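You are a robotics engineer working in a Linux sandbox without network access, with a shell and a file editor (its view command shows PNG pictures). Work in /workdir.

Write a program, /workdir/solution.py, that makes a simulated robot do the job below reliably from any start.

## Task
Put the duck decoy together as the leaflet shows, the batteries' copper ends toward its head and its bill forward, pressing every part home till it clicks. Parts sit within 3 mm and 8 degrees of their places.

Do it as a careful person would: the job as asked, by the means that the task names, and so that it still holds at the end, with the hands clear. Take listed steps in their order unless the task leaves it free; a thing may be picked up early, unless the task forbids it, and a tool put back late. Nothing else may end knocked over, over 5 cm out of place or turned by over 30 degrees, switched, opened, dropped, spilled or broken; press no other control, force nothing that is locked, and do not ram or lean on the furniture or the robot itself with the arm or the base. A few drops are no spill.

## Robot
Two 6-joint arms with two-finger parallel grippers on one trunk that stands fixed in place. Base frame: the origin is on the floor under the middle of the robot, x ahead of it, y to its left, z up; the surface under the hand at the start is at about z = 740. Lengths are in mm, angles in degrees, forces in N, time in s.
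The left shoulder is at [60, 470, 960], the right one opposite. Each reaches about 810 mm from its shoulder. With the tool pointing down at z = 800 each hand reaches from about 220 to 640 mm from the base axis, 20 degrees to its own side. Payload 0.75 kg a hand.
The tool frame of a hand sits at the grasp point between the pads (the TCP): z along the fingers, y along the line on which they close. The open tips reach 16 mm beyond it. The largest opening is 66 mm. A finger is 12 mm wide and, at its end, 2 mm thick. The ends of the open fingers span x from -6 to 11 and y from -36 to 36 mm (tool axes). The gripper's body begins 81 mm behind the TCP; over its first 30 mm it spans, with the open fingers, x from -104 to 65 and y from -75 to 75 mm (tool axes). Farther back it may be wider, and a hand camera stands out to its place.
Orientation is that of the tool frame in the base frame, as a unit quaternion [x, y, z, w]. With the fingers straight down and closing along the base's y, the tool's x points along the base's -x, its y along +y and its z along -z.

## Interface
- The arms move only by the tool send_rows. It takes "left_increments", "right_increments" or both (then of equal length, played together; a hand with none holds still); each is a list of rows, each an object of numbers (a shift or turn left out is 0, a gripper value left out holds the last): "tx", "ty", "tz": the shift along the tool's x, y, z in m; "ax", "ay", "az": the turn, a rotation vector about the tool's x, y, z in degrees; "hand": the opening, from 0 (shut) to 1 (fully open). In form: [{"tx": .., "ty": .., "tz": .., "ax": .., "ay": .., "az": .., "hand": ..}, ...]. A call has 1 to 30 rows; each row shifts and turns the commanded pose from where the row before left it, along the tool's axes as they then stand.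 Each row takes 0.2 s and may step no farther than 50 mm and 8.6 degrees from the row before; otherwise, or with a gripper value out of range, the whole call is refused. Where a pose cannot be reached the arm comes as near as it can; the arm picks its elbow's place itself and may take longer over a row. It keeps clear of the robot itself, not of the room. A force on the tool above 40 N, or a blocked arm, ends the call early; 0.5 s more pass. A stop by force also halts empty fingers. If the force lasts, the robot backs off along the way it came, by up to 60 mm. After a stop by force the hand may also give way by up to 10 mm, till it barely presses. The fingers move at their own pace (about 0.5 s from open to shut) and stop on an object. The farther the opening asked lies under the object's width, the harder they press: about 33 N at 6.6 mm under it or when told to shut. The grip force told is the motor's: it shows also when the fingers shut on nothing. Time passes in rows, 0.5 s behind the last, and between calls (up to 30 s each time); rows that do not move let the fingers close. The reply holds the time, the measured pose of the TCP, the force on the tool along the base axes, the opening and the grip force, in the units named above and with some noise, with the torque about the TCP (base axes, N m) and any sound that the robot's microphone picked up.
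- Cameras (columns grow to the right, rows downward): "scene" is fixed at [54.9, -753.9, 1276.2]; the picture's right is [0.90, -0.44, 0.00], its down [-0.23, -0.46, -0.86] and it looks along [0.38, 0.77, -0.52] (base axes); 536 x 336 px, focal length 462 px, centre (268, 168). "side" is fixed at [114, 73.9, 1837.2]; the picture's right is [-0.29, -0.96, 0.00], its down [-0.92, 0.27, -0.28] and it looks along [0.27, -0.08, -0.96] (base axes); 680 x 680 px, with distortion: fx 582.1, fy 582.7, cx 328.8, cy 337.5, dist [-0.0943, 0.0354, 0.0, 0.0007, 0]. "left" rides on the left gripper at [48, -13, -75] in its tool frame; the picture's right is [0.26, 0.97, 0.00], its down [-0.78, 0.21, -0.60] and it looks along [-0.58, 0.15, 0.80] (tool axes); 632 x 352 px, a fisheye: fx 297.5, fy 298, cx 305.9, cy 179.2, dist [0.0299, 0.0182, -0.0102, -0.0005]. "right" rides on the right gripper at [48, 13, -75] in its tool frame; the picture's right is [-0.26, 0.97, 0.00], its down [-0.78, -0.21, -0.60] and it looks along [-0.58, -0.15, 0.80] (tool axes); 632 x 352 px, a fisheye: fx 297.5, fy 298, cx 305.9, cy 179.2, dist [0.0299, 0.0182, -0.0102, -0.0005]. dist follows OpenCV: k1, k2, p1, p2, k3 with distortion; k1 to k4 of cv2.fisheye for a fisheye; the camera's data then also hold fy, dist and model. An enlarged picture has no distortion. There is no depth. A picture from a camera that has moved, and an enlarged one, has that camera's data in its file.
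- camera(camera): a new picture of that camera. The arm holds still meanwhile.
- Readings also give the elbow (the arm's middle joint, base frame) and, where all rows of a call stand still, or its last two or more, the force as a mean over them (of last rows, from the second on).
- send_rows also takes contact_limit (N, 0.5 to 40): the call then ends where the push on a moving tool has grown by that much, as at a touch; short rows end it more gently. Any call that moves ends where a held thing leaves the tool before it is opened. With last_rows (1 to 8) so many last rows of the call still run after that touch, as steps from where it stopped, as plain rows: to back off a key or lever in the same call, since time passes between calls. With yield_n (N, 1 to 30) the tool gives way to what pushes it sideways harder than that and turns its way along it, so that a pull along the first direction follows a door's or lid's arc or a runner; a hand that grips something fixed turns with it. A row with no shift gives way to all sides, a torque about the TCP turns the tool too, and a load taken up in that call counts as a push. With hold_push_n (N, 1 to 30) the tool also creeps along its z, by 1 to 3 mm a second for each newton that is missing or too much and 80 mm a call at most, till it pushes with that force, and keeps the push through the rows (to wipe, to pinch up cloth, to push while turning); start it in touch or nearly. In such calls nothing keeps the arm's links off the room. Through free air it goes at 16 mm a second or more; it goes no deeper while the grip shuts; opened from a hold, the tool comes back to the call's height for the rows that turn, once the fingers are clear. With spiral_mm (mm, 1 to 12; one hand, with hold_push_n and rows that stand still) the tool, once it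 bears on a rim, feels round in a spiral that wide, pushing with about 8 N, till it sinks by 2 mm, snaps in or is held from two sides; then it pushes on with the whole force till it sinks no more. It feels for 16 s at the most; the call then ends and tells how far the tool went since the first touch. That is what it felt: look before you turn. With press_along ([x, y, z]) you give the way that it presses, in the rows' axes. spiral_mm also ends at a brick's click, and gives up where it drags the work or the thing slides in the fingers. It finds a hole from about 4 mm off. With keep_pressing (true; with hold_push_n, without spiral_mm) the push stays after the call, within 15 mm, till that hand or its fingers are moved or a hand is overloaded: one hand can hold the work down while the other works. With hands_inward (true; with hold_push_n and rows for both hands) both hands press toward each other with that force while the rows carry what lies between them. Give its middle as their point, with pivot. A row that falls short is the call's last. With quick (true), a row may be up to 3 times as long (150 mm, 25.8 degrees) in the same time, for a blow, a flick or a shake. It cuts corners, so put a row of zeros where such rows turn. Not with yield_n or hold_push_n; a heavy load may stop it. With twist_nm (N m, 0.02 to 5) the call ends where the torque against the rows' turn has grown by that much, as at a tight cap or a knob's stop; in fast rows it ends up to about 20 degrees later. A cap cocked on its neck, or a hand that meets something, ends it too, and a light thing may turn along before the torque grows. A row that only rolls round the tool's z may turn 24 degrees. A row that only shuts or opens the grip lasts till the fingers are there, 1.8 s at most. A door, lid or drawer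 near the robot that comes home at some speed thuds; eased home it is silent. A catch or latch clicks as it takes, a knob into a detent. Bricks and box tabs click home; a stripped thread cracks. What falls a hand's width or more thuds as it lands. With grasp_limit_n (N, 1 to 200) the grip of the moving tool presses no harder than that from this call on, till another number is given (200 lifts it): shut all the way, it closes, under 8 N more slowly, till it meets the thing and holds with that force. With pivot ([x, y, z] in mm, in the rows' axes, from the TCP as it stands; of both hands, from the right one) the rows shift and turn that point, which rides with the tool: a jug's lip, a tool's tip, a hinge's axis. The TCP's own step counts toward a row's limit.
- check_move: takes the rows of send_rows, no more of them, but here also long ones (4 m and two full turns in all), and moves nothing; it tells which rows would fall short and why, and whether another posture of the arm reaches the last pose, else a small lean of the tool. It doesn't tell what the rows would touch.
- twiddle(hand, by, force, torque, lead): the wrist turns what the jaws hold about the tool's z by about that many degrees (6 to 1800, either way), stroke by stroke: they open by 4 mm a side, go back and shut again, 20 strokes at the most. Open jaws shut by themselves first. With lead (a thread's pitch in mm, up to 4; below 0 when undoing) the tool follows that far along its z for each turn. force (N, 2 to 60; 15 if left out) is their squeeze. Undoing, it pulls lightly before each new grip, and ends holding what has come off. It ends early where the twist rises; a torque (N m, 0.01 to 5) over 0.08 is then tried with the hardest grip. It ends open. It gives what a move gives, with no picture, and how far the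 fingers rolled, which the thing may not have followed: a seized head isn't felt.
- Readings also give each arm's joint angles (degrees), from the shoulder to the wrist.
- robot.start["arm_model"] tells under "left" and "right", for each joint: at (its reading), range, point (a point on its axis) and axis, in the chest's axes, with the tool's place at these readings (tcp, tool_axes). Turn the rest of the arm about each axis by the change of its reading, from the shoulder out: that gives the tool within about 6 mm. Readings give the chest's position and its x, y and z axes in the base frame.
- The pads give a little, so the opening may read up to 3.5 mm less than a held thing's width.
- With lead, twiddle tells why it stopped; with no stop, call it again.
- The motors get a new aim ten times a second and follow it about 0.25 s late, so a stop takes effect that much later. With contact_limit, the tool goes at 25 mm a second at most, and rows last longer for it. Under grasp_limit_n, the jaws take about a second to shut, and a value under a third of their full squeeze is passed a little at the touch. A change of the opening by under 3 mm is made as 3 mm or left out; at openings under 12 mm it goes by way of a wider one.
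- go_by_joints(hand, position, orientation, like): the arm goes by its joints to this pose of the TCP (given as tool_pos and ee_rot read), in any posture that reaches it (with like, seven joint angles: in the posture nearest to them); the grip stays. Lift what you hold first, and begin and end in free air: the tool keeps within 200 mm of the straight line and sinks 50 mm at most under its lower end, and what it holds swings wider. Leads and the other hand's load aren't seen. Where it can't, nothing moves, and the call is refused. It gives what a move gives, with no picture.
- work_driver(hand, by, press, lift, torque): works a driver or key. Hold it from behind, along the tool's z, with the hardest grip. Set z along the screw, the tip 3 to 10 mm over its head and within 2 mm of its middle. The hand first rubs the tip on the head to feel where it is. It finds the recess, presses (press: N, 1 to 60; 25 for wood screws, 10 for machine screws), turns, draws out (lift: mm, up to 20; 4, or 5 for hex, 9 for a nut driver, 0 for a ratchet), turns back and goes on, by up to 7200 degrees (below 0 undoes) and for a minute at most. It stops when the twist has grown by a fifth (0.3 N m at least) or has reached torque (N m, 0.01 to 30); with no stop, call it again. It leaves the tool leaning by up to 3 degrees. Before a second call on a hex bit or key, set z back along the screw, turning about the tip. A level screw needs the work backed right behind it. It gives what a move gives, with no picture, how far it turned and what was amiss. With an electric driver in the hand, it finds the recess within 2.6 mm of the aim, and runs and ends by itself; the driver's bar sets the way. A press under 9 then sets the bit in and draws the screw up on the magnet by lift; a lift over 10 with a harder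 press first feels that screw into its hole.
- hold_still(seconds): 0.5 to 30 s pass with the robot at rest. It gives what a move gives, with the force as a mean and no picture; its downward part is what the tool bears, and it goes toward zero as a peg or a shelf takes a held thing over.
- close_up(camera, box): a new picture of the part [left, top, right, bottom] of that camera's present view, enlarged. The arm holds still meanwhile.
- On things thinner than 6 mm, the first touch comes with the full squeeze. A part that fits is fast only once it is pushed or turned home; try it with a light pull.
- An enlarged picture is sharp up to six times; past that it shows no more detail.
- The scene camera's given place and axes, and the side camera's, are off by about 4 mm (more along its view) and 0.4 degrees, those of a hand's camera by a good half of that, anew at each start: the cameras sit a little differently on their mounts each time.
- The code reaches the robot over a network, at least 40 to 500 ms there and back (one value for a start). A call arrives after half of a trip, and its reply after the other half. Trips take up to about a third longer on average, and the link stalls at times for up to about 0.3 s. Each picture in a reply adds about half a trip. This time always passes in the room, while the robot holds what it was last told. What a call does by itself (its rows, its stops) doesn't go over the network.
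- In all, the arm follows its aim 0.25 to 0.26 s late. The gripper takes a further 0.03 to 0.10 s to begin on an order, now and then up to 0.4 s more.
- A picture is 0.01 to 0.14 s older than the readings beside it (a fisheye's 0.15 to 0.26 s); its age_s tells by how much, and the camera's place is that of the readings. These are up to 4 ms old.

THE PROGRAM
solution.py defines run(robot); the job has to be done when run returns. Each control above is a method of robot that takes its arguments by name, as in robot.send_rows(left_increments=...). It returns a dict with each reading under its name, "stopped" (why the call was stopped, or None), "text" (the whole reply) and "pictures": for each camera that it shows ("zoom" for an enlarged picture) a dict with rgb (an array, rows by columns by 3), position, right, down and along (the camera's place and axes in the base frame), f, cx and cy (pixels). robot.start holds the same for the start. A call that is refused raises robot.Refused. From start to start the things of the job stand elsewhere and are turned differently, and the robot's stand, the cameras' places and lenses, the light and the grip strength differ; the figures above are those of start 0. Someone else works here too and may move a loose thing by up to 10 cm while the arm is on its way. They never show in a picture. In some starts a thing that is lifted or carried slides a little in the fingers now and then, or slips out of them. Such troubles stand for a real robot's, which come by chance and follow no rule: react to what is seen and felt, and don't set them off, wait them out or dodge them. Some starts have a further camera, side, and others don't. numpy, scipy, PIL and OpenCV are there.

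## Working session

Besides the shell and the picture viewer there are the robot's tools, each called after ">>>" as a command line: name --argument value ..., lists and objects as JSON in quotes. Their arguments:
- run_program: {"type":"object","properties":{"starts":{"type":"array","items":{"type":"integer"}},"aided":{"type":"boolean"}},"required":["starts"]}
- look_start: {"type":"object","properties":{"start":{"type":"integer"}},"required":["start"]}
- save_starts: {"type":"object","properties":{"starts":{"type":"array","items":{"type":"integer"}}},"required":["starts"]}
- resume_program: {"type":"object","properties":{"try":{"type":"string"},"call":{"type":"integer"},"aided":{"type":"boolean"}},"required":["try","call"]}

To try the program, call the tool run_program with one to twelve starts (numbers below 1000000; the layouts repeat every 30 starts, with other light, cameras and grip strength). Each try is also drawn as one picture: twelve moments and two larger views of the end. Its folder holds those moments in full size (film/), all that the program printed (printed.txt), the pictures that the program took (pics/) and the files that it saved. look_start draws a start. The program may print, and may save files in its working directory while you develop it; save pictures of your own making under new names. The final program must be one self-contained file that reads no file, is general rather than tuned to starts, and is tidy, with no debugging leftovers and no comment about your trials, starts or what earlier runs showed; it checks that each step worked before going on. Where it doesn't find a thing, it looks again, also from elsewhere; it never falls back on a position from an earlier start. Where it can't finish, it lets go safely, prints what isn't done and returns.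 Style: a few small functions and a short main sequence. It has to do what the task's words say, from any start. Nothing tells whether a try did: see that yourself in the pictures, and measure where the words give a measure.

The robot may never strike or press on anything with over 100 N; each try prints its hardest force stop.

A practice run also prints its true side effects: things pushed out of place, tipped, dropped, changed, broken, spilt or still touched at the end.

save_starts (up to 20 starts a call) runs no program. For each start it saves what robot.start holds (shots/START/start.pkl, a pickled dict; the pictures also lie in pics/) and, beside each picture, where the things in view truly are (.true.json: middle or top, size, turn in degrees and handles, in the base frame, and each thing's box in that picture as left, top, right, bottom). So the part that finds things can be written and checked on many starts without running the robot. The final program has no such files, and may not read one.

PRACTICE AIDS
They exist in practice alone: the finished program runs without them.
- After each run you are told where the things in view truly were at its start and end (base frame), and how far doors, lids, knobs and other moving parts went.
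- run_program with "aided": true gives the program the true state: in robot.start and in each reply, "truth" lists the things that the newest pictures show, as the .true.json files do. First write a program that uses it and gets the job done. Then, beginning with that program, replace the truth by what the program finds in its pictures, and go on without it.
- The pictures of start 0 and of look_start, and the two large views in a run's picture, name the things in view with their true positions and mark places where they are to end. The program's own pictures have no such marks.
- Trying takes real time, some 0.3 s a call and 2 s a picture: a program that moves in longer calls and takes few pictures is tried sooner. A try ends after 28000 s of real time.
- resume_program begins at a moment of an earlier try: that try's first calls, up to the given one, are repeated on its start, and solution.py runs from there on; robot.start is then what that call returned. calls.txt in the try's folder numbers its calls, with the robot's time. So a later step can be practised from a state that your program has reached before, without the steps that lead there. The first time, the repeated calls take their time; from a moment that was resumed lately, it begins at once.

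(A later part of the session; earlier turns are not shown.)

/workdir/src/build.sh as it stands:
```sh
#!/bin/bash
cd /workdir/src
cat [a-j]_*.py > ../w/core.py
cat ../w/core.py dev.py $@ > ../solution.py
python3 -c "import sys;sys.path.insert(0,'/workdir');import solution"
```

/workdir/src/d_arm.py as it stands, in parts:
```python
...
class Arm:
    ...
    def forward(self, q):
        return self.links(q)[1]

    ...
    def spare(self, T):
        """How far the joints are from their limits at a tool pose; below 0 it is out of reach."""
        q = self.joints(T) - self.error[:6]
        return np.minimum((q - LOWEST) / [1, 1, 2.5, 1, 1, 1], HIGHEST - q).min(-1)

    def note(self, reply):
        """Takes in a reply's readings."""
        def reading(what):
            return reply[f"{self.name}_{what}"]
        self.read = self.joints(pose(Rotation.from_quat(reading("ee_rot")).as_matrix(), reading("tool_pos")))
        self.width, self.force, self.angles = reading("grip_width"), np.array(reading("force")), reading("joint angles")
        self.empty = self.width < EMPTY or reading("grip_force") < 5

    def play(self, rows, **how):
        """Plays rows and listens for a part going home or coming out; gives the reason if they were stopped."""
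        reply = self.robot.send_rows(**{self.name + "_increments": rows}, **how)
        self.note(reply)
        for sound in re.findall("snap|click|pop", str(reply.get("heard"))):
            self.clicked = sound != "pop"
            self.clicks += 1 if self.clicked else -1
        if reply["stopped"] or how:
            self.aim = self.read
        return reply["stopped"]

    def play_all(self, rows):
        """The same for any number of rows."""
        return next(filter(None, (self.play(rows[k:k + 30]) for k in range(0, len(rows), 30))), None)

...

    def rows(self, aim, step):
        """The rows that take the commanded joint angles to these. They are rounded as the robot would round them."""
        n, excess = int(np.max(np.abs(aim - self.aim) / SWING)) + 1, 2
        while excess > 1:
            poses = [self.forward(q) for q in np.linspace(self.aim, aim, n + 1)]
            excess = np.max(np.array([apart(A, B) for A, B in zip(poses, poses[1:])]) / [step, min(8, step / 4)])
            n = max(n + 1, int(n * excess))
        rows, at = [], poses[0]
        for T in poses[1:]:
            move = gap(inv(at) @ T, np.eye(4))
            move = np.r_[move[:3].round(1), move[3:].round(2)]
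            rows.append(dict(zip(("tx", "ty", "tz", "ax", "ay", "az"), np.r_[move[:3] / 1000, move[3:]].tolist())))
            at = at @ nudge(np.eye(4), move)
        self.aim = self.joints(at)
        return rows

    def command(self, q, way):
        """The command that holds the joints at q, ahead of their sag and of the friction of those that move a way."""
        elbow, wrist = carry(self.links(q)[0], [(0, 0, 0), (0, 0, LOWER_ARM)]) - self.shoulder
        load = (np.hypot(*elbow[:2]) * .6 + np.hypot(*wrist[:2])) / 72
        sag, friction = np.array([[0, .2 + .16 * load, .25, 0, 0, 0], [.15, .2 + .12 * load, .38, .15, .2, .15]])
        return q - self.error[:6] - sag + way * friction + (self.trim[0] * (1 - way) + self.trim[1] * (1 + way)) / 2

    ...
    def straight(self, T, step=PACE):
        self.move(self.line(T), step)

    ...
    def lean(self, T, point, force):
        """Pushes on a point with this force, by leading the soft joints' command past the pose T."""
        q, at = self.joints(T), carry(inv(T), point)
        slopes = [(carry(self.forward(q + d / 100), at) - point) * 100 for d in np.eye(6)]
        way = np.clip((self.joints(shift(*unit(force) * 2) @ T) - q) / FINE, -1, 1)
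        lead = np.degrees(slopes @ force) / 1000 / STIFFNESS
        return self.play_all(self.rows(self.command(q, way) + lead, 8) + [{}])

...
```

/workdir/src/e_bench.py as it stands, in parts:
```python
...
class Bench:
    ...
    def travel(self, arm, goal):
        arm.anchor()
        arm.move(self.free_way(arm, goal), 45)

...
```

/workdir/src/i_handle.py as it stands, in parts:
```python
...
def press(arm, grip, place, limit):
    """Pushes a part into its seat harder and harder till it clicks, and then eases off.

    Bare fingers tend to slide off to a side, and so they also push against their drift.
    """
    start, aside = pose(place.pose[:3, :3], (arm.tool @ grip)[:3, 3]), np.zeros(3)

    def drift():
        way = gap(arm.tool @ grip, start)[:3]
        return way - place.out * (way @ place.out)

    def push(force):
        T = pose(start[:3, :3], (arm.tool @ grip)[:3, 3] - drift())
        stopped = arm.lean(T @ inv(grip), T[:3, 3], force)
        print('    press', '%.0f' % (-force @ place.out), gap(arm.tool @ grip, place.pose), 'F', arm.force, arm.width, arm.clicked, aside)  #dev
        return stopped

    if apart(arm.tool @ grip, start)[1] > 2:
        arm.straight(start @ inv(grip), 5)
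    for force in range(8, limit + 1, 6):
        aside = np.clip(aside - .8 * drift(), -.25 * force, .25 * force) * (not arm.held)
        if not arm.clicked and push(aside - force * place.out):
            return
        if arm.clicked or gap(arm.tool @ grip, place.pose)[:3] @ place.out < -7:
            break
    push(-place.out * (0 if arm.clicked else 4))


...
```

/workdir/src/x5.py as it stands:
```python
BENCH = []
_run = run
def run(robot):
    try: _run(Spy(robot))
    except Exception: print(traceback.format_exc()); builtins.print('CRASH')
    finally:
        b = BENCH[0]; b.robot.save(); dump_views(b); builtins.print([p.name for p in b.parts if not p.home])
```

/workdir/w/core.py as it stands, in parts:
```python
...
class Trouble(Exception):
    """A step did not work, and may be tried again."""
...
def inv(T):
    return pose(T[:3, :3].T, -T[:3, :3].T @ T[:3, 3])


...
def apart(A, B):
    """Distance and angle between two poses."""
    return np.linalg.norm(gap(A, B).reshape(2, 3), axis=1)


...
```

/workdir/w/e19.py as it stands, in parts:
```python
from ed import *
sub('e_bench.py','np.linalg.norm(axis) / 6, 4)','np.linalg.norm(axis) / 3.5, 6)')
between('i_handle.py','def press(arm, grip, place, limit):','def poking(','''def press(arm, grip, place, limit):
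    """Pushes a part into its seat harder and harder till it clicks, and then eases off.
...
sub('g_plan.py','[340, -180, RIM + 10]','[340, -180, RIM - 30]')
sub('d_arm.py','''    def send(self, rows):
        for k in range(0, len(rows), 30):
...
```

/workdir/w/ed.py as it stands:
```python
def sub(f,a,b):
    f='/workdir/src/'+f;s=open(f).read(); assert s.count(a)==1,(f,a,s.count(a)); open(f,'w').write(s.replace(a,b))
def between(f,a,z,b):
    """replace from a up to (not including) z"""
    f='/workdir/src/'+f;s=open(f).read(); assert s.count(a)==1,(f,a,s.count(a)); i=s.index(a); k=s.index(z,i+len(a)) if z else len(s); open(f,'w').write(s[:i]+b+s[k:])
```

```bash
cd /workdir/w; cat > e20.py <<'EOF'
from ed import *
between('d_arm.py','    def play(self, rows, **how):','    def rows(self, aim, step):','''    def hear(self, reply):
        """Takes in a move's reply, and listens for a part going home or coming out."""
        self.note(reply)
        for sound in re.findall("snap|click|pop", str(reply.get("heard"))):
            self.clicked = sound != "pop"
            self.clicks += 1 if self.clicked else -1

    def anchor(self, aim):
        """Sets the robot's commanded pose, which stops and pressing shift in unknown ways, by joint angles."""
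        T = self.forward(aim)
        if self.spare(self.forward(aim + self.error[:6])) > 0:
            with suppress(self.robot.Refused):
                self.hear(self.robot.go_by_joints(hand=self.name, position=T[:3, 3].tolist(), like=self.angles,
                                                  orientation=Rotation.from_matrix(T[:3, :3]).as_quat().tolist()))
                self.aim = aim

    def play(self, rows, **how):
        """Plays rows; gives the reason if they were stopped."""
        for k in range(0, len(rows), 30):
            reply = self.robot.send_rows(**{self.name + "_increments": rows[k:k + 30]}, **how)
            self.hear(reply)
            if reply["stopped"] or how:
                self.aim = self.read
                self.anchor(self.command(self.q, 0))
                return reply["stopped"]
        return None

    def send(self, rows):
        stopped = self.play(rows)
        if stopped:
            raise Trouble(f"the {self.name} arm was stopped: {stopped}")

    def feel(self, way, force):
        """Presses along a way, feels round for the hole, and pushes on into it with this force."""
        along = way @ self.forward(self.read)[:3, :3]
        self.play([{}] * 3, hold_push_n=force, spiral_mm=4, press_along=along.tolist())

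''')
sub('d_arm.py','self.play_all(self.rows(self.command(q, way) + lead','self.play(self.rows(self.command(q, way) + lead')
sub('e_bench.py','arm.anchor()','arm.anchor(arm.aim)')
sub('i_handle.py','''    if apart(arm.tool @ grip, start)[1] > 2:
        arm.straight(start @ inv(grip), 5)
''','')
sub('i_handle.py','if not arm.clicked and push(aside','if push(aside')
EOF
python3 e20.py; cd ../src; grep -n "anchor" *.py; ./build.sh x5.py
```

```text
d_arm.py:103:    def anchor(self, aim):
d_arm.py:119:                self.anchor(self.command(self.q, 0))
e_bench.py:78:        arm.anchor(arm.aim)
x8.py:7:    arm.anchor()
x8.py:8:    P('anchored', gap(arm.tool, T0), arm.force, b.robot.log[-1]['call'], b.robot.log[-1]['time_s'] - b.robot.log[2]['time_s'], said(b.robot.log[-1]))
```

>>> run_program --starts '[120,123,96,97,98,99,100,101]'

```text
start 120: the program ran to its end; ended at 1440 s after 569 calls; force stops 0; side effects: none; picture: runs/042_start120/film.png
truly, at the start (base frame, mm): decoy battery middle [491.0, -312.0, 753.0], turned -63.0 degrees; decoy battery middle [526.0, -185.0, 753.0], turned 171.0 degrees; remote receiver middle [406.0, 260.0, 747.0], turned 93.0 degrees; battery hatch middle [475.0, 384.0, 752.0], turned 102.0 degrees; duck head middle [421.0, -176.0, 759.0], turned 92.0 degrees; decoy wing middle [316.0, 240.0, 759.0], turned 0.0 degrees; decoy wing middle [316.0, -250.0, 759.0], turned 180.0 degrees; duck decoy leaflet middle [697.0, -87.0, 873.0], turned -83.0 degrees
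truly, at the end (base frame, mm): decoy battery middle [463.0, -5.0, 849.0], turned 0.0 degrees; decoy battery middle [411.0, -5.0, 849.0], turned 0.0 degrees; remote receiver middle [366.0, -5.0, 844.0], turned 0.0 degrees; battery hatch middle [423.0, -5.0, 873.0], turned -180.0 degrees; duck head middle [554.0, -5.0, 891.0], turned 0.0 degrees; decoy wing middle [460.0, 177.0, 824.0], turned 0.0 degrees; decoy wing middle [460.0, -187.0, 824.0], turned 0.0 degrees; brown fuse middle [323.0, -615.0, 762.0], turned 0.0 degrees; yellow fuse middle [363.0, -615.0, 762.0], turned 0.0 degrees; green fuse middle [403.0, -615.0, 762.0], turned 0.0 degrees; orange fuse middle [443.0, -615.0, 762.0], turned 0.0 degrees; scrap tray middle [423.0, 633.0, 755.0], turned -90.0 degrees; red fuse middle [483.0, -615.0, 762.0], turned 0.0 degrees; white fuse middle [523.0, -615.0, 762.0], turned 0.0 degrees; blue fuse middle [563.0, -615.0, 762.0], turned 0.0 degrees
[]

start 123: the program ran to its end; ended at 1186 s after 572 calls; force stops 0; side effects: none; picture: runs/042_start123/film.png
truly, at the start (base frame, mm): decoy battery middle [492.0, -397.0, 753.0], turned 21.0 degrees; decoy battery middle [476.0, -280.0, 753.0], turned 156.0 degrees; remote receiver middle [488.0, 236.0, 747.0], turned -126.0 degrees; battery hatch middle [539.0, 55.0, 752.0], turned -109.0 degrees; duck head middle [427.0, -488.0, 759.0], turned -77.0 degrees; decoy wing middle [316.0, 140.0, 759.0], turned 0.0 degrees; decoy wing middle [316.0, -350.0, 759.0], turned -180.0 degrees
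truly, at the end (base frame, mm): decoy battery middle [463.0, -105.0, 849.0], turned -1.0 degrees; decoy battery middle [411.0, -105.0, 849.0], turned 1.0 degrees; remote receiver middle [366.0, -105.0, 844.0], turned 180.0 degrees; battery hatch middle [423.0, -105.0, 873.0], turned 180.0 degrees; duck head middle [554.0, -104.0, 892.0], turned 1.0 degrees; decoy wing middle [460.0, 77.0, 824.0], turned 0.0 degrees; decoy wing middle [460.0, -287.0, 824.0], turned 0.0 degrees; brown fuse middle [323.0, -715.0, 762.0], turned 0.0 degrees; yellow fuse middle [363.0, -715.0, 762.0], turned 0.0 degrees; green fuse middle [403.0, -715.0, 762.0], turned 0.0 degrees; orange fuse middle [443.0, -715.0, 762.0], turned 0.0 degrees; scrap tray middle [423.0, 533.0, 755.0], turned -90.0 degrees; red fuse middle [483.0, -715.0, 762.0], turned 0.0 degrees; white fuse middle [523.0, -715.0, 762.0], turned 0.0 degrees
[]

start 96: the program ran to its end; ended at 1290 s after 563 calls; force stops 0; side effects: none; picture: runs/042_start96/film.png
truly, at the start (base frame, mm): decoy battery middle [480.0, -230.0, 753.0], turned -135.0 degrees; decoy battery middle [407.0, -306.0, 753.0], turned 170.0 degrees; remote receiver middle [506.0, 205.0, 747.0], turned -143.0 degrees; battery hatch middle [480.0, 323.0, 752.0], turned -116.0 degrees; duck head middle [473.0, -66.0, 759.0], turned -29.0 degrees; decoy wing middle [316.0, 340.0, 759.0], turned 0.0 degrees; decoy wing middle [316.0, -150.0, 759.0], turned 180.0 degrees; duck decoy leaflet middle [698.0, 164.0, 873.0], turned -89.0 degrees
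truly, at the end (base frame, mm): decoy battery middle [463.0, 95.0, 849.0], turned 0.0 degrees; decoy battery middle [411.0, 95.0, 849.0], turned 0.0 degrees; remote receiver middle [366.0, 95.0, 844.0], turned -179.0 degrees; battery hatch middle [423.0, 95.0, 873.0], turned 0.0 degrees; duck head middle [555.0, 94.0, 891.0], turned -1.0 degrees; decoy wing middle [460.0, 277.0, 824.0], turned 0.0 degrees; decoy wing middle [460.0, -87.0, 824.0], turned 0.0 degrees; brown fuse middle [323.0, -515.0, 762.0], turned 0.0 degrees; yellow fuse middle [363.0, -515.0, 762.0], turned 0.0 degrees; green fuse middle [403.0, -515.0, 762.0], turned 0.0 degrees; orange fuse middle [443.0, -515.0, 762.0], turned 0.0 degrees; scrap tray middle [423.0, 733.0, 755.0], turned -90.0 degrees; red fuse middle [483.0, -515.0, 762.0], turned 0.0 degrees; white fuse middle [523.0, -515.0, 762.0], turned 0.0 degrees; fuse block lid middle [550.0, -720.0, 767.0], turned -90.0 degrees; blue fuse middle [563.0, -515.0, 762.0], turned 0.0 degrees
[]

start 97: the program ran to its end; ended at 1444 s after 508 calls; force stops 0; side effects: none; picture: runs/042_start97/film.png
truly, at the start (base frame, mm): decoy battery middle [351.0, -177.0, 753.0], turned 52.0 degrees; decoy battery middle [597.0, -403.0, 753.0], turned 68.0 degrees; remote receiver middle [397.0, 303.0, 747.0], turned -10.0 degrees; battery hatch middle [411.0, 168.0, 752.0], turned -33.0 degrees; duck head middle [377.0, -336.0, 759.0], turned 21.0 degrees; decoy wing middle [266.0, 240.0, 759.0], turned 0.0 degrees; decoy wing middle [266.0, -250.0, 759.0], turned 180.0 degrees; duck decoy leaflet middle [627.0, 78.0, 873.0], turned -84.0 degrees; green fuse middle [353.0, -615.0, 762.0], turned 0.0 degrees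; orange fuse middle [393.0, -615.0, 762.0], turned 0.0 degrees; yellow fuse middle [313.0, -615.0, 762.0], turned 0.0 degrees; red fuse middle [433.0, -615.0, 762.0], turned 0.0 degrees; brown fuse middle [273.0, -615.0, 762.0], turned 0.0 degrees; white fuse middle [473.0, -615.0, 762.0], turned 0.0 degrees; blue fuse middle [513.0, -615.0, 762.0], turned 0.0 degrees
truly, at the end (base frame, mm): decoy battery middle [413.0, -5.0, 849.0], turned 0.0 degrees; decoy battery middle [361.0, -5.0, 849.0], turned 0.0 degrees; remote receiver middle [316.0, -5.0, 844.0], turned -180.0 degrees; battery hatch middle [373.0, -5.0, 873.0], turned 0.0 degrees; duck head middle [413.0, -482.0, 729.0], turned -45.0 degrees; decoy wing middle [266.0, 240.0, 759.0], turned 0.0 degrees; decoy wing middle [266.0, -250.0, 759.0], turned 180.0 degrees; brown fuse middle [273.0, -615.0, 762.0], turned 0.0 degrees; yellow fuse middle [313.0, -615.0, 762.0], turned 0.0 degrees; green fuse middle [353.0, -615.0, 762.0], turned 0.0 degrees; orange fuse middle [393.0, -615.0, 762.0], turned 0.0 degrees; scrap tray middle [373.0, 633.0, 755.0], turned -90.0 degrees; red fuse middle [433.0, -615.0, 762.0], turned 0.0 degrees; white fuse middle [473.0, -615.0, 762.0], turned 0.0 degrees; blue fuse middle [513.0, -615.0, 762.0], turned 0.0 degrees; fuse block lid middle [500.0, -820.0, 767.0], turned -90.0 degrees
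['head', 'wing', 'wing']

start 98: the program ran to its end; ended at 1269 s after 592 calls; force stops 1, the hardest at 40 N; side effects: none; picture: runs/042_start98/film.png
truly, at the start (base frame, mm): decoy battery middle [321.0, -146.0, 753.0], turned -23.0 degrees; decoy battery middle [434.0, -357.0, 753.0], turned -53.0 degrees; remote receiver middle [481.0, 183.0, 747.0], turned 179.0 degrees; battery hatch middle [521.0, 309.0, 752.0], turned -11.0 degrees; duck head middle [533.0, 74.0, 759.0], turned -156.0 degrees; decoy wing middle [316.0, 190.0, 759.0], turned 0.0 degrees; decoy wing middle [316.0, -300.0, 759.0], turned 180.0 degrees
truly, at the end (base frame, mm): decoy battery middle [411.0, -55.0, 849.0], turned 1.0 degrees; decoy battery middle [463.0, -55.0, 849.0], turned 0.0 degrees; remote receiver middle [366.0, -55.0, 844.0], turned -180.0 degrees; battery hatch middle [423.0, -55.0, 873.0], turned 0.0 degrees; duck head middle [555.0, -56.0, 891.0], turned 1.0 degrees; decoy wing middle [460.0, 127.0, 824.0], turned 0.0 degrees; decoy wing middle [460.0, -237.0, 824.0], turned 0.0 degrees; brown fuse middle [323.0, -665.0, 762.0], turned 0.0 degrees; yellow fuse middle [363.0, -665.0, 762.0], turned 0.0 degrees; green fuse middle [403.0, -665.0, 762.0], turned 0.0 degrees; orange fuse middle [443.0, -665.0, 762.0], turned 0.0 degrees; scrap tray middle [423.0, 583.0, 755.0], turned -90.0 degrees; red fuse middle [483.0, -665.0, 762.0], turned 0.0 degrees; white fuse middle [523.0, -665.0, 762.0], turned 0.0 degrees; blue fuse middle [563.0, -665.0, 762.0], turned 0.0 degrees
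[]

start 99: the program ran to its end; ended at 1096 s after 500 calls; force stops 0; side effects: none; picture: runs/042_start99/film.png
truly, at the start (base frame, mm): decoy battery middle [466.0, -182.0, 753.0], turned -156.0 degrees; decoy battery middle [676.0, -298.0, 753.0], turned -57.0 degrees; remote receiver middle [647.0, 351.0, 747.0], turned 177.0 degrees; battery hatch middle [510.0, 268.0, 752.0], turned 4.0 degrees; duck head middle [456.0, -46.0, 759.0], turned -36.0 degrees; decoy wing middle [316.0, 340.0, 759.0], turned 0.0 degrees; decoy wing middle [316.0, -150.0, 759.0], turned -180.0 degrees
truly, at the end (base frame, mm): decoy battery middle [463.0, 95.0, 849.0], turned 0.0 degrees; decoy battery middle [411.0, 95.0, 849.0], turned -1.0 degrees; remote receiver middle [366.0, 95.0, 844.0], turned 0.0 degrees; battery hatch middle [423.0, 95.0, 873.0], turned -180.0 degrees; duck head middle [554.0, 95.0, 891.0], turned 1.0 degrees; decoy wing middle [460.0, 277.0, 824.0], turned 0.0 degrees; decoy wing middle [460.0, -87.0, 824.0], turned 0.0 degrees; brown fuse middle [323.0, -515.0, 762.0], turned 0.0 degrees; yellow fuse middle [363.0, -515.0, 762.0], turned 0.0 degrees; green fuse middle [403.0, -515.0, 762.0], turned 0.0 degrees; orange fuse middle [443.0, -515.0, 762.0], turned 0.0 degrees; scrap tray middle [423.0, 733.0, 755.0], turned -90.0 degrees; red fuse middle [483.0, -515.0, 762.0], turned 0.0 degrees; white fuse middle [523.0, -515.0, 762.0], turned 0.0 degrees; fuse block lid middle [550.0, -720.0, 767.0], turned -90.0 degrees
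[]

start 100: the program ran to its end; ended at 1337 s after 617 calls; force stops 0; side effects: none; picture: runs/042_start100/film.png
truly, at the start (base frame, mm): decoy battery middle [689.0, -205.0, 753.0], turned -32.0 degrees; decoy battery middle [432.0, -180.0, 753.0], turned -60.0 degrees; remote receiver middle [454.0, 217.0, 747.0], turned 111.0 degrees; battery hatch middle [480.0, 395.0, 752.0], turned -34.0 degrees; duck head middle [440.0, -69.0, 759.0], turned 89.0 degrees; decoy wing middle [316.0, 340.0, 759.0], turned 0.0 degrees; decoy wing middle [316.0, -150.0, 759.0], turned 180.0 degrees; yellow fuse middle [363.0, -515.0, 762.0], turned 0.0 degrees; green fuse middle [403.0, -515.0, 762.0], turned 0.0 degrees; brown fuse middle [323.0, -515.0, 762.0], turned 0.0 degrees; orange fuse middle [443.0, -515.0, 762.0], turned 0.0 degrees; duck decoy leaflet middle [696.0, 85.0, 873.0], turned -82.0 degrees; red fuse middle [483.0, -515.0, 762.0], turned 0.0 degrees; white fuse middle [523.0, -515.0, 762.0], turned 0.0 degrees; blue fuse middle [563.0, -515.0, 762.0], turned 0.0 degrees
truly, at the end (base frame, mm): decoy battery middle [411.0, 95.0, 849.0], turned 1.0 degrees; decoy battery middle [463.0, 95.0, 849.0], turned 0.0 degrees; remote receiver middle [366.0, 95.0, 844.0], turned 0.0 degrees; battery hatch middle [423.0, 95.0, 873.0], turned 0.0 degrees; duck head middle [553.0, 95.0, 892.0], turned -1.0 degrees; decoy wing middle [460.0, 277.0, 824.0], turned 0.0 degrees; decoy wing middle [460.0, -87.0, 824.0], turned 0.0 degrees; brown fuse middle [323.0, -515.0, 762.0], turned 0.0 degrees; yellow fuse middle [363.0, -515.0, 762.0], turned 0.0 degrees; green fuse middle [403.0, -515.0, 762.0], turned 0.0 degrees; orange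 fuse middle [443.0, -515.0, 762.0], turned 0.0 degrees; scrap tray middle [423.0, 733.0, 755.0], turned -90.0 degrees; red fuse middle [483.0, -515.0, 762.0], turned 0.0 degrees; white fuse middle [523.0, -515.0, 762.0], turned 0.0 degrees; fuse block lid middle [550.0, -720.0, 767.0], turned -90.0 degrees
[]

start 101: the program ran to its end; ended at 1304 s after 584 calls; force stops 0; side effects: none; picture: runs/042_start101/film.png
truly, at the start (base frame, mm): decoy battery middle [588.0, -109.0, 753.0], turned -115.0 degrees; decoy battery middle [418.0, -200.0, 753.0], turned 119.0 degrees; remote receiver middle [466.0, 261.0, 747.0], turned 160.0 degrees; battery hatch middle [398.0, 491.0, 752.0], turned 80.0 degrees; duck head middle [426.0, -74.0, 759.0], turned -134.0 degrees; decoy wing middle [266.0, 390.0, 759.0], turned 0.0 degrees; decoy wing middle [266.0, -100.0, 759.0], turned 180.0 degrees; duck decoy leaflet middle [642.0, 184.0, 873.0], turned -86.0 degrees
truly, at the end (base frame, mm): decoy battery middle [414.0, 145.0, 850.0], turned -1.0 degrees; decoy battery middle [361.0, 145.0, 849.0], turned -1.0 degrees; remote receiver middle [316.0, 145.0, 844.0], turned 0.0 degrees; battery hatch middle [373.0, 145.0, 873.0], turned 0.0 degrees; duck head middle [505.0, 145.0, 891.0], turned 1.0 degrees; decoy wing middle [410.0, 327.0, 824.0], turned 0.0 degrees; decoy wing middle [410.0, -37.0, 824.0], turned 0.0 degrees; brown fuse middle [273.0, -465.0, 762.0], turned 0.0 degrees; yellow fuse middle [313.0, -465.0, 762.0], turned 0.0 degrees; green fuse middle [353.0, -465.0, 762.0], turned 0.0 degrees; orange fuse middle [393.0, -465.0, 762.0], turned 0.0 degrees; red fuse middle [433.0, -465.0, 762.0], turned 0.0 degrees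; fuse block lid middle [500.0, -670.0, 767.0], turned -90.0 degrees; scrap tray middle [373.0, 783.0, 755.0], turned -90.0 degrees; white fuse middle [473.0, -465.0, 762.0], turned 0.0 degrees; blue fuse middle [513.0, -465.0, 762.0], turned 0.0 degrees
[]
```

```bash
cd /workdir; python3 w/sm.py 042; awk '/STATE s4/,0' runs/042_start97/dev.txt | tr -s ' ' | cut -c1-170 | grep -vE 'back|opened|settle' | head -70
```

```text
042_start96  | s0:107 TR26 HL26 I snap>  | s1:165 TR50 HL26 I snap>0  | s2:223 TL26 HR14 HL26 [262 receiver is not as it was seen before] HL26 [268 receiver has slid in fingers] HL26 I snap>0  | s3:306 TL47 [311 hatch is not where it should be] V315 TL47 I snap>14  | s4:354 TR15 HL35 [375 head is not as it was seen before] HL41 I poke snap>20  | s5:439 TL15 I snap>0 f  | s6:479 TR15 HL4 HR15 [520 wing is not as it was seen before] HR15 I snap> f  | calls 563 real 1192 s robot 1290.1
042_start97  | s0:113 TR26 I snap>  | s1:151 TR26 I snap>0  | s2:185 TL25 HR26 I snap>14  | s3:242 TL47 I snap>20  | s4:278 TR35 HL41 [294 right arm : held thing left tool; comm] V301 [505 head is not in sight]  | calls 508 real 1363 s robot 1443.7
042_start98  | s0:88 TR26 I snap>8  | s1:123 TR50 HL26 HR26 I snap>0  | s2:199 TL25 HR26 I snap>0  | s3:253 TL47 I [270 left arm : held thing left tool; comma] V277 TL47 w0.0/47@293 [296 fingers missed hatch] V300 TL47 [314 left arm : held thing left tool; comma] V321 TL47 I poke snap>14  | s4:373 TL35 I poke [429 head has not clicked] TL35 I poke snap>20  | s5:481 TL15 I f snap>0 f  | s6:517 TR15 HL4 HR15 I snap> f  | calls 592 real 1187 s robot 1268.6
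042_start99  | s0:99 TR50 HL26 I snap>8  | s1:152 TR50 HL26 I snap>14 pop None 205 poke snap>8  | s2:222 TL26 HR25 HL26 I snap>14  | s3:301 TL47 I snap>14  | s4:334 TL35 I poke snap>20  | s5:382 TL15 I snap>0 f  | s6:413 TR15 HL4 HR15 I f snap> f  | calls 500 real 1062 s robot 1096.2
042_start100  | s0:94 TR26 [104 right arm : held thing left tool; comm] V111 TR50 [123 right arm : held thing left tool; comm] V130 TR50 HL26 I snap>  | s1:189 TR50 HL26 I snap>0 pop None 243 poke snap>0  | s2:257 TL26 HR25 HL26 HR25 HL26 I snap>14  | s3:366 TL47 I poke snap>20  | s4:414 TR35 HL41 I f [468 head caught on its way in] I poke snap>20  | s5:510 TL15 I snap>0 f  | s6:542 TR15 HL4 HR15 I snap> f  | calls 617 real 1263 s robot 1336.9
042_start101  | s0:88 TR26 HL26 [105 right arm : held thing left tool; comm] V112 TR50 HL26 I snap>  | s1:173 TR50 HL26 I [218 battery caught on its way in] I snap>0  | s2:240 TL26 HR25 HL26 I snap>14  | s3:316 TL47 I poke snap>14  | s4:367 TL35 [372 head is not as it was seen before] TL35 I poke [413 head is not as it was seen before] TL35 I f poke snap>26  | s5:470 TL15 I f snap>0 f  | s6:506 TR15 [513 wing is not as it was seen before] TR15 HL4 HR15 I snap> f  | calls 584 real 1249 s robot 1303.5
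042_start120  | s0:87 TR26 I snap>  | s1:118 TR26 I snap>8  | s2:152 TL25 HR26 HL14 HR26 HL14 HR26 HL14 HR26 I snap>14  | s3:327 TL47 I poke snap>20  | s4:376 TR35 HL41 I poke snap>20  | s5:448 TL15 I f snap>0 f  | s6:485 TR15 HL4 HR15 I f f snap>20  | calls 569 real 1299 s robot 1439.7
042_start123  | s0:132 TR26 [139 battery is not as it was seen before] TR26 I snap>  | s1:172 TR26 I snap>0  | s2:204 TL25 HR26 I [251 receiver caught on its way in] I snap>4 f  | s3:270 TL47 I f snap>14  | s4:307 TR35 [321 right arm : held thing left tool; comm] [324 right arm cannot go straight on from h] V327 TR15 HL35 thud stop342 [343 right arm : held thing left tool; comm] V350 TR35 HL15 HR41 I poke snap>20  | s5:440 TL15 I f snap>0 f  | s6:479 TR15 HL4 [502 wing is not as it was seen before] HL4 HR15 I f snap>8  | calls 572 real 1178 s robot 1185.9
278 STATE s4 call 278 time 780.4 real 802
279 head 18 R35[ 0.1 -0.4 -0.9] L41[-0.1 -0.9 -0.4] L41[ 0.5 0. -0.9] [ 341.6 -322.4 755.4]
285 look head [ 0.6 -0.4 -0.3 -0.8 -0.3 -0. ] 0.86 274
287 at grasp [-0.4 1. -1.4 0.2 0.2 -0.1] [0.1 0.1 2.5]
288 width 34.6 35 [-0.5 0.6 -1.6 0.1 0.1 -0. ] [1.8 2. 5.7]
290 in hand [-0.7 0.6 0.7 1.5 -0. 0.5] 0.87 156 slid [-0.7 0.6 0.7 1.1 0. 0.6] 0.87 156
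291 head 17 held L41[ 0. -0.8 -0.6] L41[ 0.5 0. -0.9] [ 420.5 -132. 957.4]
293 ** None stopped in row 10 (right hand): the held thing left the tool; the comm []
294 the right arm was stopped: stopped in row 10 (right hand): the held thing left the tool; the commanded pose is now the measured one
301 survey [ 45.8 -305.7] right
304 survey [ 30.2 -369.8] right
307 survey [ -65.9 -362.4] right
313 duck [-0.4 0. 0.5 -0. -0.1 0. ] 0.92 115
313 duck [-0.1 0.5 0.3 0. -0.1 -0.1] 0.85 105
316 survey [ 45.8 -305.7] right
319 survey [ 25.4 -233.9] right
322 survey [ -42.8 -198.3] right
327 survey [ 18.5 262.1] left
335 duck [-0.4 -1.8 0.9 0. -0. 0.3] 0.99 108
335 duck [ 0. 0.5 0.1 0. -0. 0. ] 0.86 80
338 survey [ 45.8 -305.7] right
341 survey [ 113.6 -277.3] right
344 survey [ 146.1 -365.1] right
347 survey [-110.3 -286.7] right
352 survey [ 18.5 262.1] left
357 survey [-102.4 -270.6] right
362 survey [-105.6 269.4] left
367 survey [-102.7 -230.6] right
373 duck [-0.3 -0.7 0.3 -0. -0. 0. ] 0.89 122
373 duck [-0.1 0.3 0.9 -0. -0.1 0. ] 0.89 126
376 survey [ 45.8 -305.7] right
379 survey [ 30.2 -373.8] right
382 survey [ 92.9 -157.5] right
385 survey [-102.3 -294.6] right
390 survey [ 18.5 262.1] left
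395 survey [ 66.4 -413.6] right
398 survey [-110.4 -274.7] right
403 survey [-109.4 241.4] left
408 survey [ -61.7 -394.4] right
411 survey [-118.9 -194.7] right
416 survey [185.6 407.1] left
419 survey [-105.6 269.4] left
424 survey [ 289.6 -280.3] right
429 survey [143.5 82.8] left
434 survey [-110.3 -298.7] right
439 survey [-105.1 189.4] left
442 survey [-105.8 313.4] left
447 survey [-114.9 -182.7] right
452 survey [150.6 230.9] left
457 survey [172.5 -81. ] right
460 survey [ 306.2 -368.2] right
465 survey [-105. 177.4] left
470 survey [-110.2 -310.7] right
475 survey [338.6 240. ] left
478 survey [154.7 218.9] left
481 survey [-105.9 317.4] left
486 survey [-115. -174.7] right
489 survey [168.1 -9. ] right
492 survey [ 196.7 -116.8] right
497 survey [-105. 169.4] left
505 duck [-0.3 -1. 1. -0. -0.1 0.1] 0.89 177
505 duck [-0.4 0.2 0.5 -0. -0.1 0.1] 0.93 105
505 the head is not in sight
508 Not fitted: head, wing, wing
508 calls 508 real 1363 s robot 1443.7
```

View /workdir/runs/042_start97/film.png

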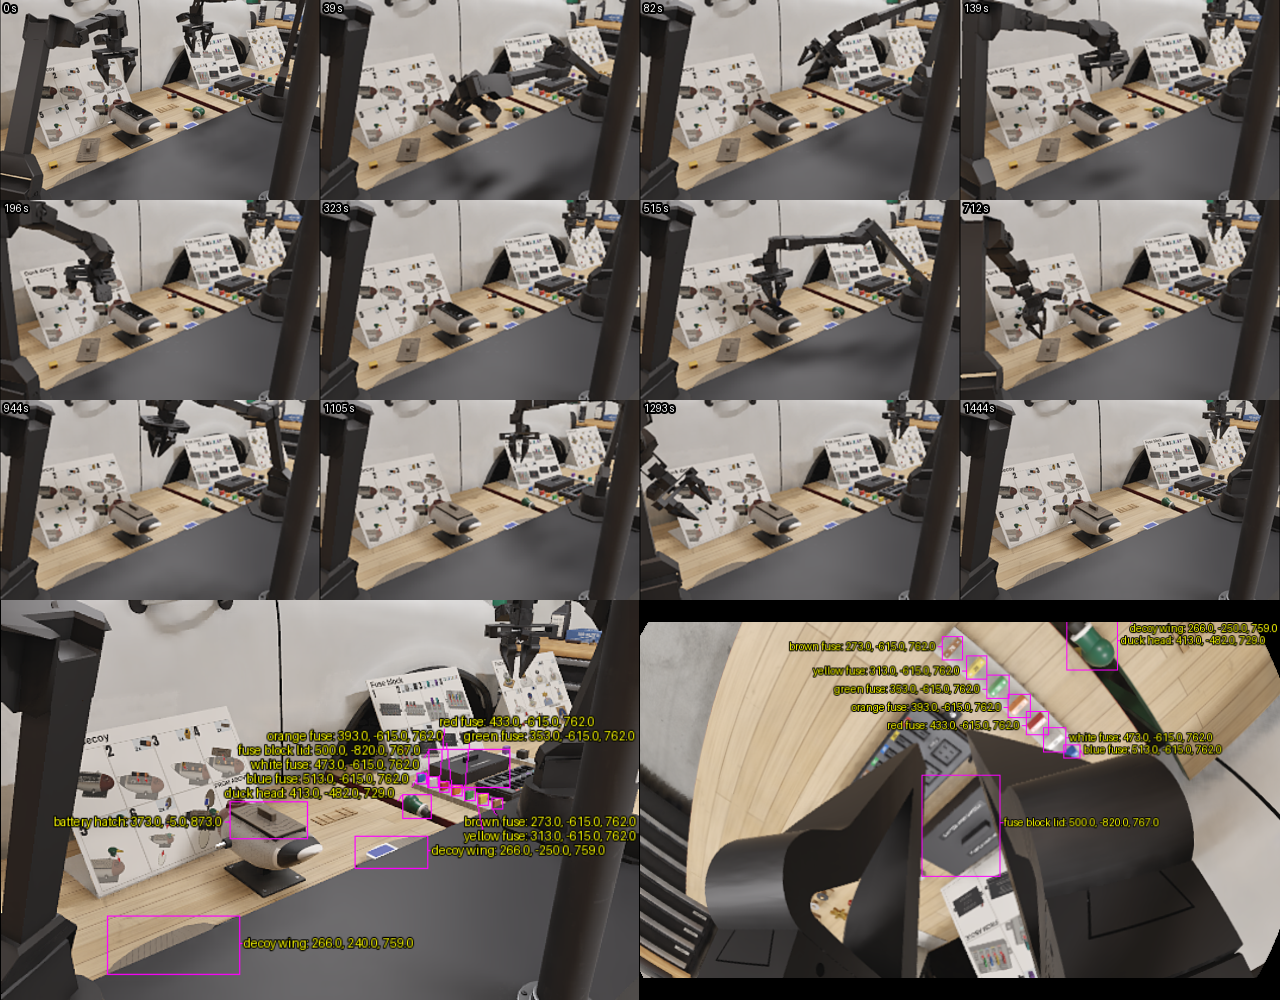

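```bash
cd /workdir/src; cat h_find.py f_parts.py
```

```text
# ---------------------------------------------------------------- finding the parts

ON_TABLE = [8, 8, 2, 4, 4, 10]  # how far off a guess at a lying part may be


def table_grid(bench):
    x, y = np.mgrid[-200:380:4, -450:480:4]
    return carry(bench.duck, np.stack([x, y, 0 * x + TABLE + 14], axis=-1))


def seen_cells(view, grid):
    return cv2.erode(np.uint8(view.shows(grid.reshape(-1, 3))).reshape(grid.shape[:2]), np.ones((3, 3))) > 0


def blobs(bench, view, part):
    """The points over the table where the view shows a patch of the part's colour and size."""
    grid = table_grid(bench)
    seen = seen_cells(view, grid) & ((grid[..., 1] - bench.duck[1, 3]) * part.side >= 0)
    if not seen.any():
        return []
    colour = view.colours(grid)
    strength = np.clip((colour - np.median(colour[seen], axis=0)) @ part.tint, 0, 25 / part.shape.radius) * seen
    xx, xy, yy = (gaussian_filter(strength, part.shape.radius / 12, order=d) for d in ((2, 0), (1, 1), (0, 2)))
    roundness = -(xx + yy) - np.hypot(xx - yy, 2 * xy)
    peaks = (roundness == cv2.dilate(roundness, np.ones((11, 11)))) & (roundness > roundness.max() / 5)
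    return grid[peaks][np.argsort(-roundness[peaks])[:5]]


def shown(view, shape, T):
    """The share of a shape that lies open to the view."""
    return 0. if T is None else view.shows(carry(T, shape.skin())).mean()


def has_room(bench, part, T):
    """Whether the part can lie at this pose without reaching deep into something else."""
    skin, middle = carry(T, part.shape.skin()), carry(T, [part.shape.middle])
    return all(shape.distance(at, skin, 0) > -8 and shape.distance(at, middle, 2) > 1 for shape, at in bench.things())


def by_label(shape, views, T):
    """The pose T; but the receiver, alike on four sides, is turned where T has its label on a plain yellow one."""
    if shape is not RECEIVER:
        return T
    case = best_fit(CASE, views[:1], [T] + search(CASE, views[0], [T], 8), [3] * 6, NEAR)
    sides, plain = np.array([turn(x=angle) for angle in range(0, 360, 90)]), np.array([-.5, 0, -.1, 0])
    for view, (k, side) in product(views, enumerate(case.pose @ sides)):
        spots = carry(side, box((-2, 0, 2), (-6.5, -4, 4, 6.5), [12.5]))
        if case.share > .7 and unit(view.eye - spots[0]) @ side[:3, 2] > .2:
            plain[k] += np.mean(view.shows(spots) * np.where(view.colours(spots[None]) @ [1, 0, -1] > .35, 1, -.2))
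    if plain.argmin(): print('   label turned', plain, '%.2f' % case.share)  #dev
    return T @ sides[plain.argmin()]


def recognise(bench, part, views, point, radius):
    """The match in the first view for the part lying within radius of a point; all views have a say in it."""
    guesses = [shift(*point[:2], bench.table) @ turn(z=yaw) @ rest for rest in part.rests for yaw in range(0, 360, 10)]
    matches = [fit(part.shape, views[:1], T, ON_TABLE) for T in search(part.shape, views[0], guesses, radius, 10, True)]
    match = max(matches, default=Match(None),
                key=lambda m: m.score + sum(fit(part.shape, [v], m.pose, [3] * 6).score for v in views[1:]))
    if part.shape is RECEIVER and match.count:
        return fit(RECEIVER, views[:1], by_label(RECEIVER, views, match.pose), ON_TABLE)
    return match


def inspect(bench, part, view, point):
    """Looks at what may be the part from near by, till it is plain how it lies; tells whether it is the part."""
    views, radius, toward = [view], part.shape.radius, np.zeros(3)
    match = recognise(bench, part, views, point, 10 + radius / 2)
    if match.share < .75 or shown(view, part.shape, match.pose) < .45:
        return False
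    print('  blob', part.name, point - bench.duck[:3, 3], '%.2f %.2f' % match[1:3], match.count)  #dev
    for _ in range(4):
        if part.shape is RECEIVER:  # only its label tells which way round it is
            toward = unit((match.pose[:3, 2] + bench.random.normal(0, .1, 3)) * [1, 1, 0])
            plain = any(unit(v.eye - match.pose[:3, 3]) @ match.pose[:3, 2] > .25 for v in views[:-1])
        else:
            plain = match.least > .75 and shown(views[0], part.shape, match.pose) > .8
            plain = plain and (len(views) > 1 or part.lost_at is None)
        point = carry(match.pose, part.shape.middle)
        near = None if plain else bench.view_of(point, radius + 40, (170 + radius, 230 + radius), [part], toward)
        if near is None:
            break
        views.insert(0, near)
        match = recognise(bench, part, views, point, 15)
        print('    near', gap(match.pose, bench.duck) if match.count else None, '%.2f %.2f' % match[1:3], match.count)  #dev
        if match.share < .65 or match.least < .4 and shown(near, part.shape, match.pose) > .8:
            return False
    if (plain or len(views) > 1) and match.least > .6 and has_room(bench, part, match.pose):
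        part.place = Place(match.pose)
    return bool(part.place)


def find_leaflet(bench):
    """Finds where the leaflet stands; till then the arms keep out of every place where it may stand."""
    guesses = [bench.duck @ shift(185, y, TABLE) @ turn(z=yaw) for y in (-70, 0, 70) for yaw in range(-12, 13, 3)]
    views = []
    for y in (200, -200) * 3:
        views += filter(None, [bench.view_of(carry(bench.duck, (140, y, TABLE)), 240, (350, 440))])
        found = [T for view in views for T in search(LEAFLET, view, guesses, 70, 2, level=True)]
        found = [T @ shift(y=along) for T in found for along in range(-60, 61, 15)]
        match = best_fit(LEAFLET, views, found, [10, 10, 1, .2, .3, 4], (20, 14, 10))
        print('  leaflet', match.count and gap(match.pose, bench.duck), '%.2f' % match.share, match.count)  #dev
        if len(views) > 1 and match.share > .7 and match.count > 150:
            bench.leaflet = match.pose
            return


def survey(bench, parts, count=30):
    """Looks at what has been seen least of the table, first where one was lost; tells whether these parts are found."""
    grid = table_grid(bench)

    def around(point, radius):
        return np.exp(-np.sum((grid - point)[..., :2] ** 2, axis=2) / radius ** 2)

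    unseen = .05 + around(carry(bench.duck, (30, -270, 0)), 250) + around(carry(bench.duck, (30, 270, 0)), 250)
    unseen += sum(20 * around(part.lost_at, 100) for part in parts if part.lost_at is not None)
    for shape, T in bench.things()[:2]:
        unseen *= 1 - .9 * shape.hides(T, T[:3, 3] + 1000 * UP, grid.reshape(-1, 3)).reshape(unseen.shape)
    for _ in range(count):
        target = grid.reshape(-1, 3)[gaussian_filter(unseen, 14, mode="constant").argmax()]
        unseen *= 1 - .6 * around(target, 90)
        view = bench.view_of(target, 240, (330, 440))
        print('  survey', (target - bench.duck[:3, 3])[:2], view and view.arm.name)  #dev
        if view:
            unseen *= 1 - .85 * cv2.erode(np.float32(seen_cells(view, grid)), np.ones((9, 9)))
            for part in sorted(parts, key=lambda p: -p.shape.radius):
                view.covers = bench.things()
                if part.place is None:
                    any(inspect(bench, part, view, point) for point in blobs(bench, view, part))
        if all(part.place for part in parts):
            return True
    return False


def duck_in(bench, view, covers):
    """The match for the duck in a view, where these things and the parts may cover it."""
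    view.covers = bench.things()[2:] + covers
    match = fit(DUCK, [view], bench.duck, [1.5, 1.5, 1, .2, .2, .3], (10, 5, 3))
    view.covers = bench.things()
    return match


def tie(bench, view, covers):
    """Corrects the view's place by the duck in it, if enough of the duck shows; tells whether it does."""
    duck = duck_in(bench, view, covers)
    print('  duck', gap(duck.pose, bench.duck), '%.2f' % duck.share, duck.count)  #dev
    shows = duck.share > .6 and duck.count > 28
    view.place(bench.duck @ inv(duck.pose) if shows else np.eye(4))
    return shows


def on_the_duck(bench, part, views):
    """Matches for the part lying any way round in the bay or on the duck, the best first."""
    shape, random, matches = part.shape, bench.random, []
    guesses = [bench.duck @ shift(*random.uniform([-80, -40, -35], [110, 40, 10])) @ turn(z=random.uniform(0, 360))
               @ turn(*random.normal(0, tilt, 2)) @ part.rests[k % len(part.rests)]
               for k, tilt in product(range(800), (12, 60))]
    for view in views:
        view.covers = []
        found = search(shape, view, guesses, 15 + shape.radius, 30)
        view.covers = bench.things()
        found = [fit(shape, [view], T, [8, 8, 12, 10, 10, 10], WIDE) for T in found]
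        for match in sorted(found, key=lambda m: -m.score)[:5]:
            ray = unit(carry(match.pose, shape.middle) - view.eye)
            matches += [fit(shape, views, shift(*ray * far) @ match.pose, [6] * 6, NEAR) for far in range(-24, 25, 8)]
    return sorted(matches, key=lambda m: -m.score)


def search_duck(bench, part):
    """Looks from fore and aft for a part that has fallen onto the duck; it must hide what it seems to lie on."""
    target = carry(bench.duck, (25, 0, 0))
    views = [bench.view_of(target, 140, (300, 380), toward=np.array([x, 0, 1.2])) for x in (.6, -.6)]
    views = [view for view in views if view]
    for view in views:
        tie(bench, view, [])

    def showing_through(T):
        return sum(duck_in(bench, view, []).score - duck_in(bench, view, [(part.shape, T)]).score for view in views)

    for match in on_the_duck(bench, part, views):
        if (match.share > .62 and match.least > .45 and match.count > 50 and has_room(bench, part, match.pose)
                and showing_through(match.pose) < 5):
            print('  on duck', gap(match.pose, bench.duck), '%.2f %.2f' % match[1:3], match.count)  #dev
            part.place = Place(by_label(part.shape, views, match.pose), UP, 0, BACK)
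            break
    return bool(part.place)


def find_again(bench, part):
    """Looks for a missing part on the table and on the duck, again and again from other places."""
    over_duck = part.lost_at is not None and np.all(
        abs(carry(inv(bench.duck), part.lost_at) - [20, 0, 300]) < [140, 70, 340])
    return any(count and survey(bench, [part], count) or search_duck(bench, part)
               for count in (0 if over_duck else 3, 4, 8, 30))


# ---------------------------------------------------------------- the parts

FAN = [turn(y=pitch) for pitch in range(-45, 46, 15)]
PLAY = 8  # the jaws open this much wider than a part
# tool is in the part's frame and includes lean, which the jaws square up. Only a firm grasp serves for fitting.
Grasp = namedtuple("Grasp", "tool width firm risk lean", defaults=(0, np.eye(4)))
# Where a part can be. In a seat, out leads out of it; the part is past its mouth, and then clear, so far out.
Place = namedtuple("Place", "pose out mouth clear", defaults=(UP, 0, 0))


def grasps(frames, reach, width, firm=True, risk=0):
    """The fingers come down each frame's z and close along its y, with their tips so far past its origin."""
    return [Grasp(F @ turn(y=180) @ turn(z=flip) @ shift(-2.3, 0, reach - 16), width, firm, risk)
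            for F in frames for flip in (0, 180)]


class Part:
    """A part with its grasps, its poses at rest on the table, and the turns that leave it the same (twins).

    If it has a top, the shut fingers can press it home there.
    """

    def __init__(self, name, shape, tint, holds, rests, seat, twins=(np.eye(4),), top=None, side=0):
        self.name, self.shape, self.tint, self.seat, self.twins = name, shape, tint, seat, np.array(twins)
        self.grasps = [g for g in holds if shape.distance(inv(g.tool), hand_points(g.width + PLAY), 2) >= 1.8]
        self.pokes = [g for lean, yaw in product((0, 15, 30, 45), range(0, 360, 45)) if top
                      for g in grasps([shift(z=top) @ turn(z=yaw) @ turn(x=lean)], 0, 0, risk=lean / 4)]
        rests = [T @ shift(*-shape.middle) for T in rests]
        self.rests = [shift(z=-carry(T, shape.points)[:, 2].min()) @ T for T in rests]
        self.side, self.place, self.lost_at, self.firm, self.home = side, None, None, True, False
        self.misses = self.misses_at_grasp = 0

    def forget(self, T):
        """Marks the part as one to be looked for, first round this pose."""
        self.place, self.lost_at = None, T[:3, 3]


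def battery(x, slant=0.):
    """With a slant it comes down toward the contact ahead of it."""
    holds = grasps(FAN, 6, 26) + grasps([turn(z=90) @ F for F in FAN], 6, 50, False)
    holds += grasps([shift(x=18 * end) @ turn(y=pitch * end)
                     for end in (1, -1) for pitch in range(-45, 91, 15)], 5, 26, False)
    seat = Place(shift(x, 0, -16.6), unit(np.array([-slant, 0, 1])), 24, 48)
    return Part("battery", BATTERY, DARK, holds, [np.eye(4)], seat,
                [turn(x=roll) for roll in (0, 180, 135, -135, 90, -90, 10, -10, 20, -20)], 12.9)


def receiver():
    holds = grasps([shift(z=z) @ turn(y=pitch) for z in (1, 5) for pitch in range(-135, 136, 15)], 2, 26)
    holds += grasps([turn(y=face) @ turn(z=90) @ F for face in (-90, 90) for F in FAN], 2, 25, False)
    holds += grasps([turn(z=90) @ turn(y=pitch) for pitch in range(0, 360, 45)], -2, 14, False)
    return Part("receiver", RECEIVER, YELLOW, holds, [turn(y=90), turn(), turn(x=90), turn(x=180)],
                Place(shift(-56.8, 0, -21.5), UP, 11, 52), [np.eye(4), turn(z=180)], 12.5)


def hatch():
    holds = [g for (yaw, width), F in product(((0, 12), (90, 47)), FAN)
             for g in grasps([shift(z=12) @ turn(z=yaw) @ F], 4.5, width, risk=20 * (1 - F[2, 2]))]
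    holds += grasps([turn(y=180) @ shift(x, 0, 3.5) @ F for x in (-40, 0, 40) for F in FAN[1:-1]], 1, 60, False)
    return Part("hatch", HATCH, DARK, holds, [turn(), turn(x=153), turn(x=180)], Place(np.eye(4), UP, 7, 30),
                [np.eye(4), turn(z=180)], 18)


def head():
    neck = [shift(z=9.5) @ turn(z=side * around) @ turn(y=90 - min(rise, (around - 80) * .8))
            for side in (1, -1) for around in (60, 75, 90, 100, 110, 120, 135, 150) for rise in (-40, -20, 0, 20, 40)]
    holds = grasps(np.unique(neck, axis=0), 6, 35) + grasps([shift(6, 0, 40) @ F for F in FAN], 10, 41, True, 2)
    holds += grasps([shift(46, 0, 34.4) @ turn(y=14) @ turn(x=side * roll) @ F
                     for side in (1, -1) for roll in (70, 90, 110) for F in FAN], 6, 15, False, 10)
    return Part("head", HEAD, GREEN, holds, [turn(x=87), turn(x=-87)], Place(shift(107, 0, 1.8), UP, 16, 36), top=62.3)


def wing(side):
    """The leaflet shows the left wing (side 1) brown side up, and the right one white side up."""
    hub = [shift(y=19) @ turn(y=roll) @ turn(x=pitch) @ turn(z=90)
           for roll in range(0, 360, 15) for pitch in (-30, -15, 0, 15) if abs(roll % 180 - 90) > 20]
    blade = [shift(x, 100) @ turn(y=np.sign(x) * 90) @ turn(z=90) @ F for x in (-26, 26) for F in FAN]
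    seat = Place(shift(37.2, side * 72.4, -41.8) @ turn(x=90 - side * 90), np.array([0, side, 0.]), 17, 36)
    holds = grasps(hub, 9, 15) + grasps([F for F in hub if abs(F[2, 2]) > .9], 5, 15) + grasps(blade, 8, 4, False)
    return Part("wing", WING, PAPER, holds, [turn(), turn(y=180)], seat, side=side)
```

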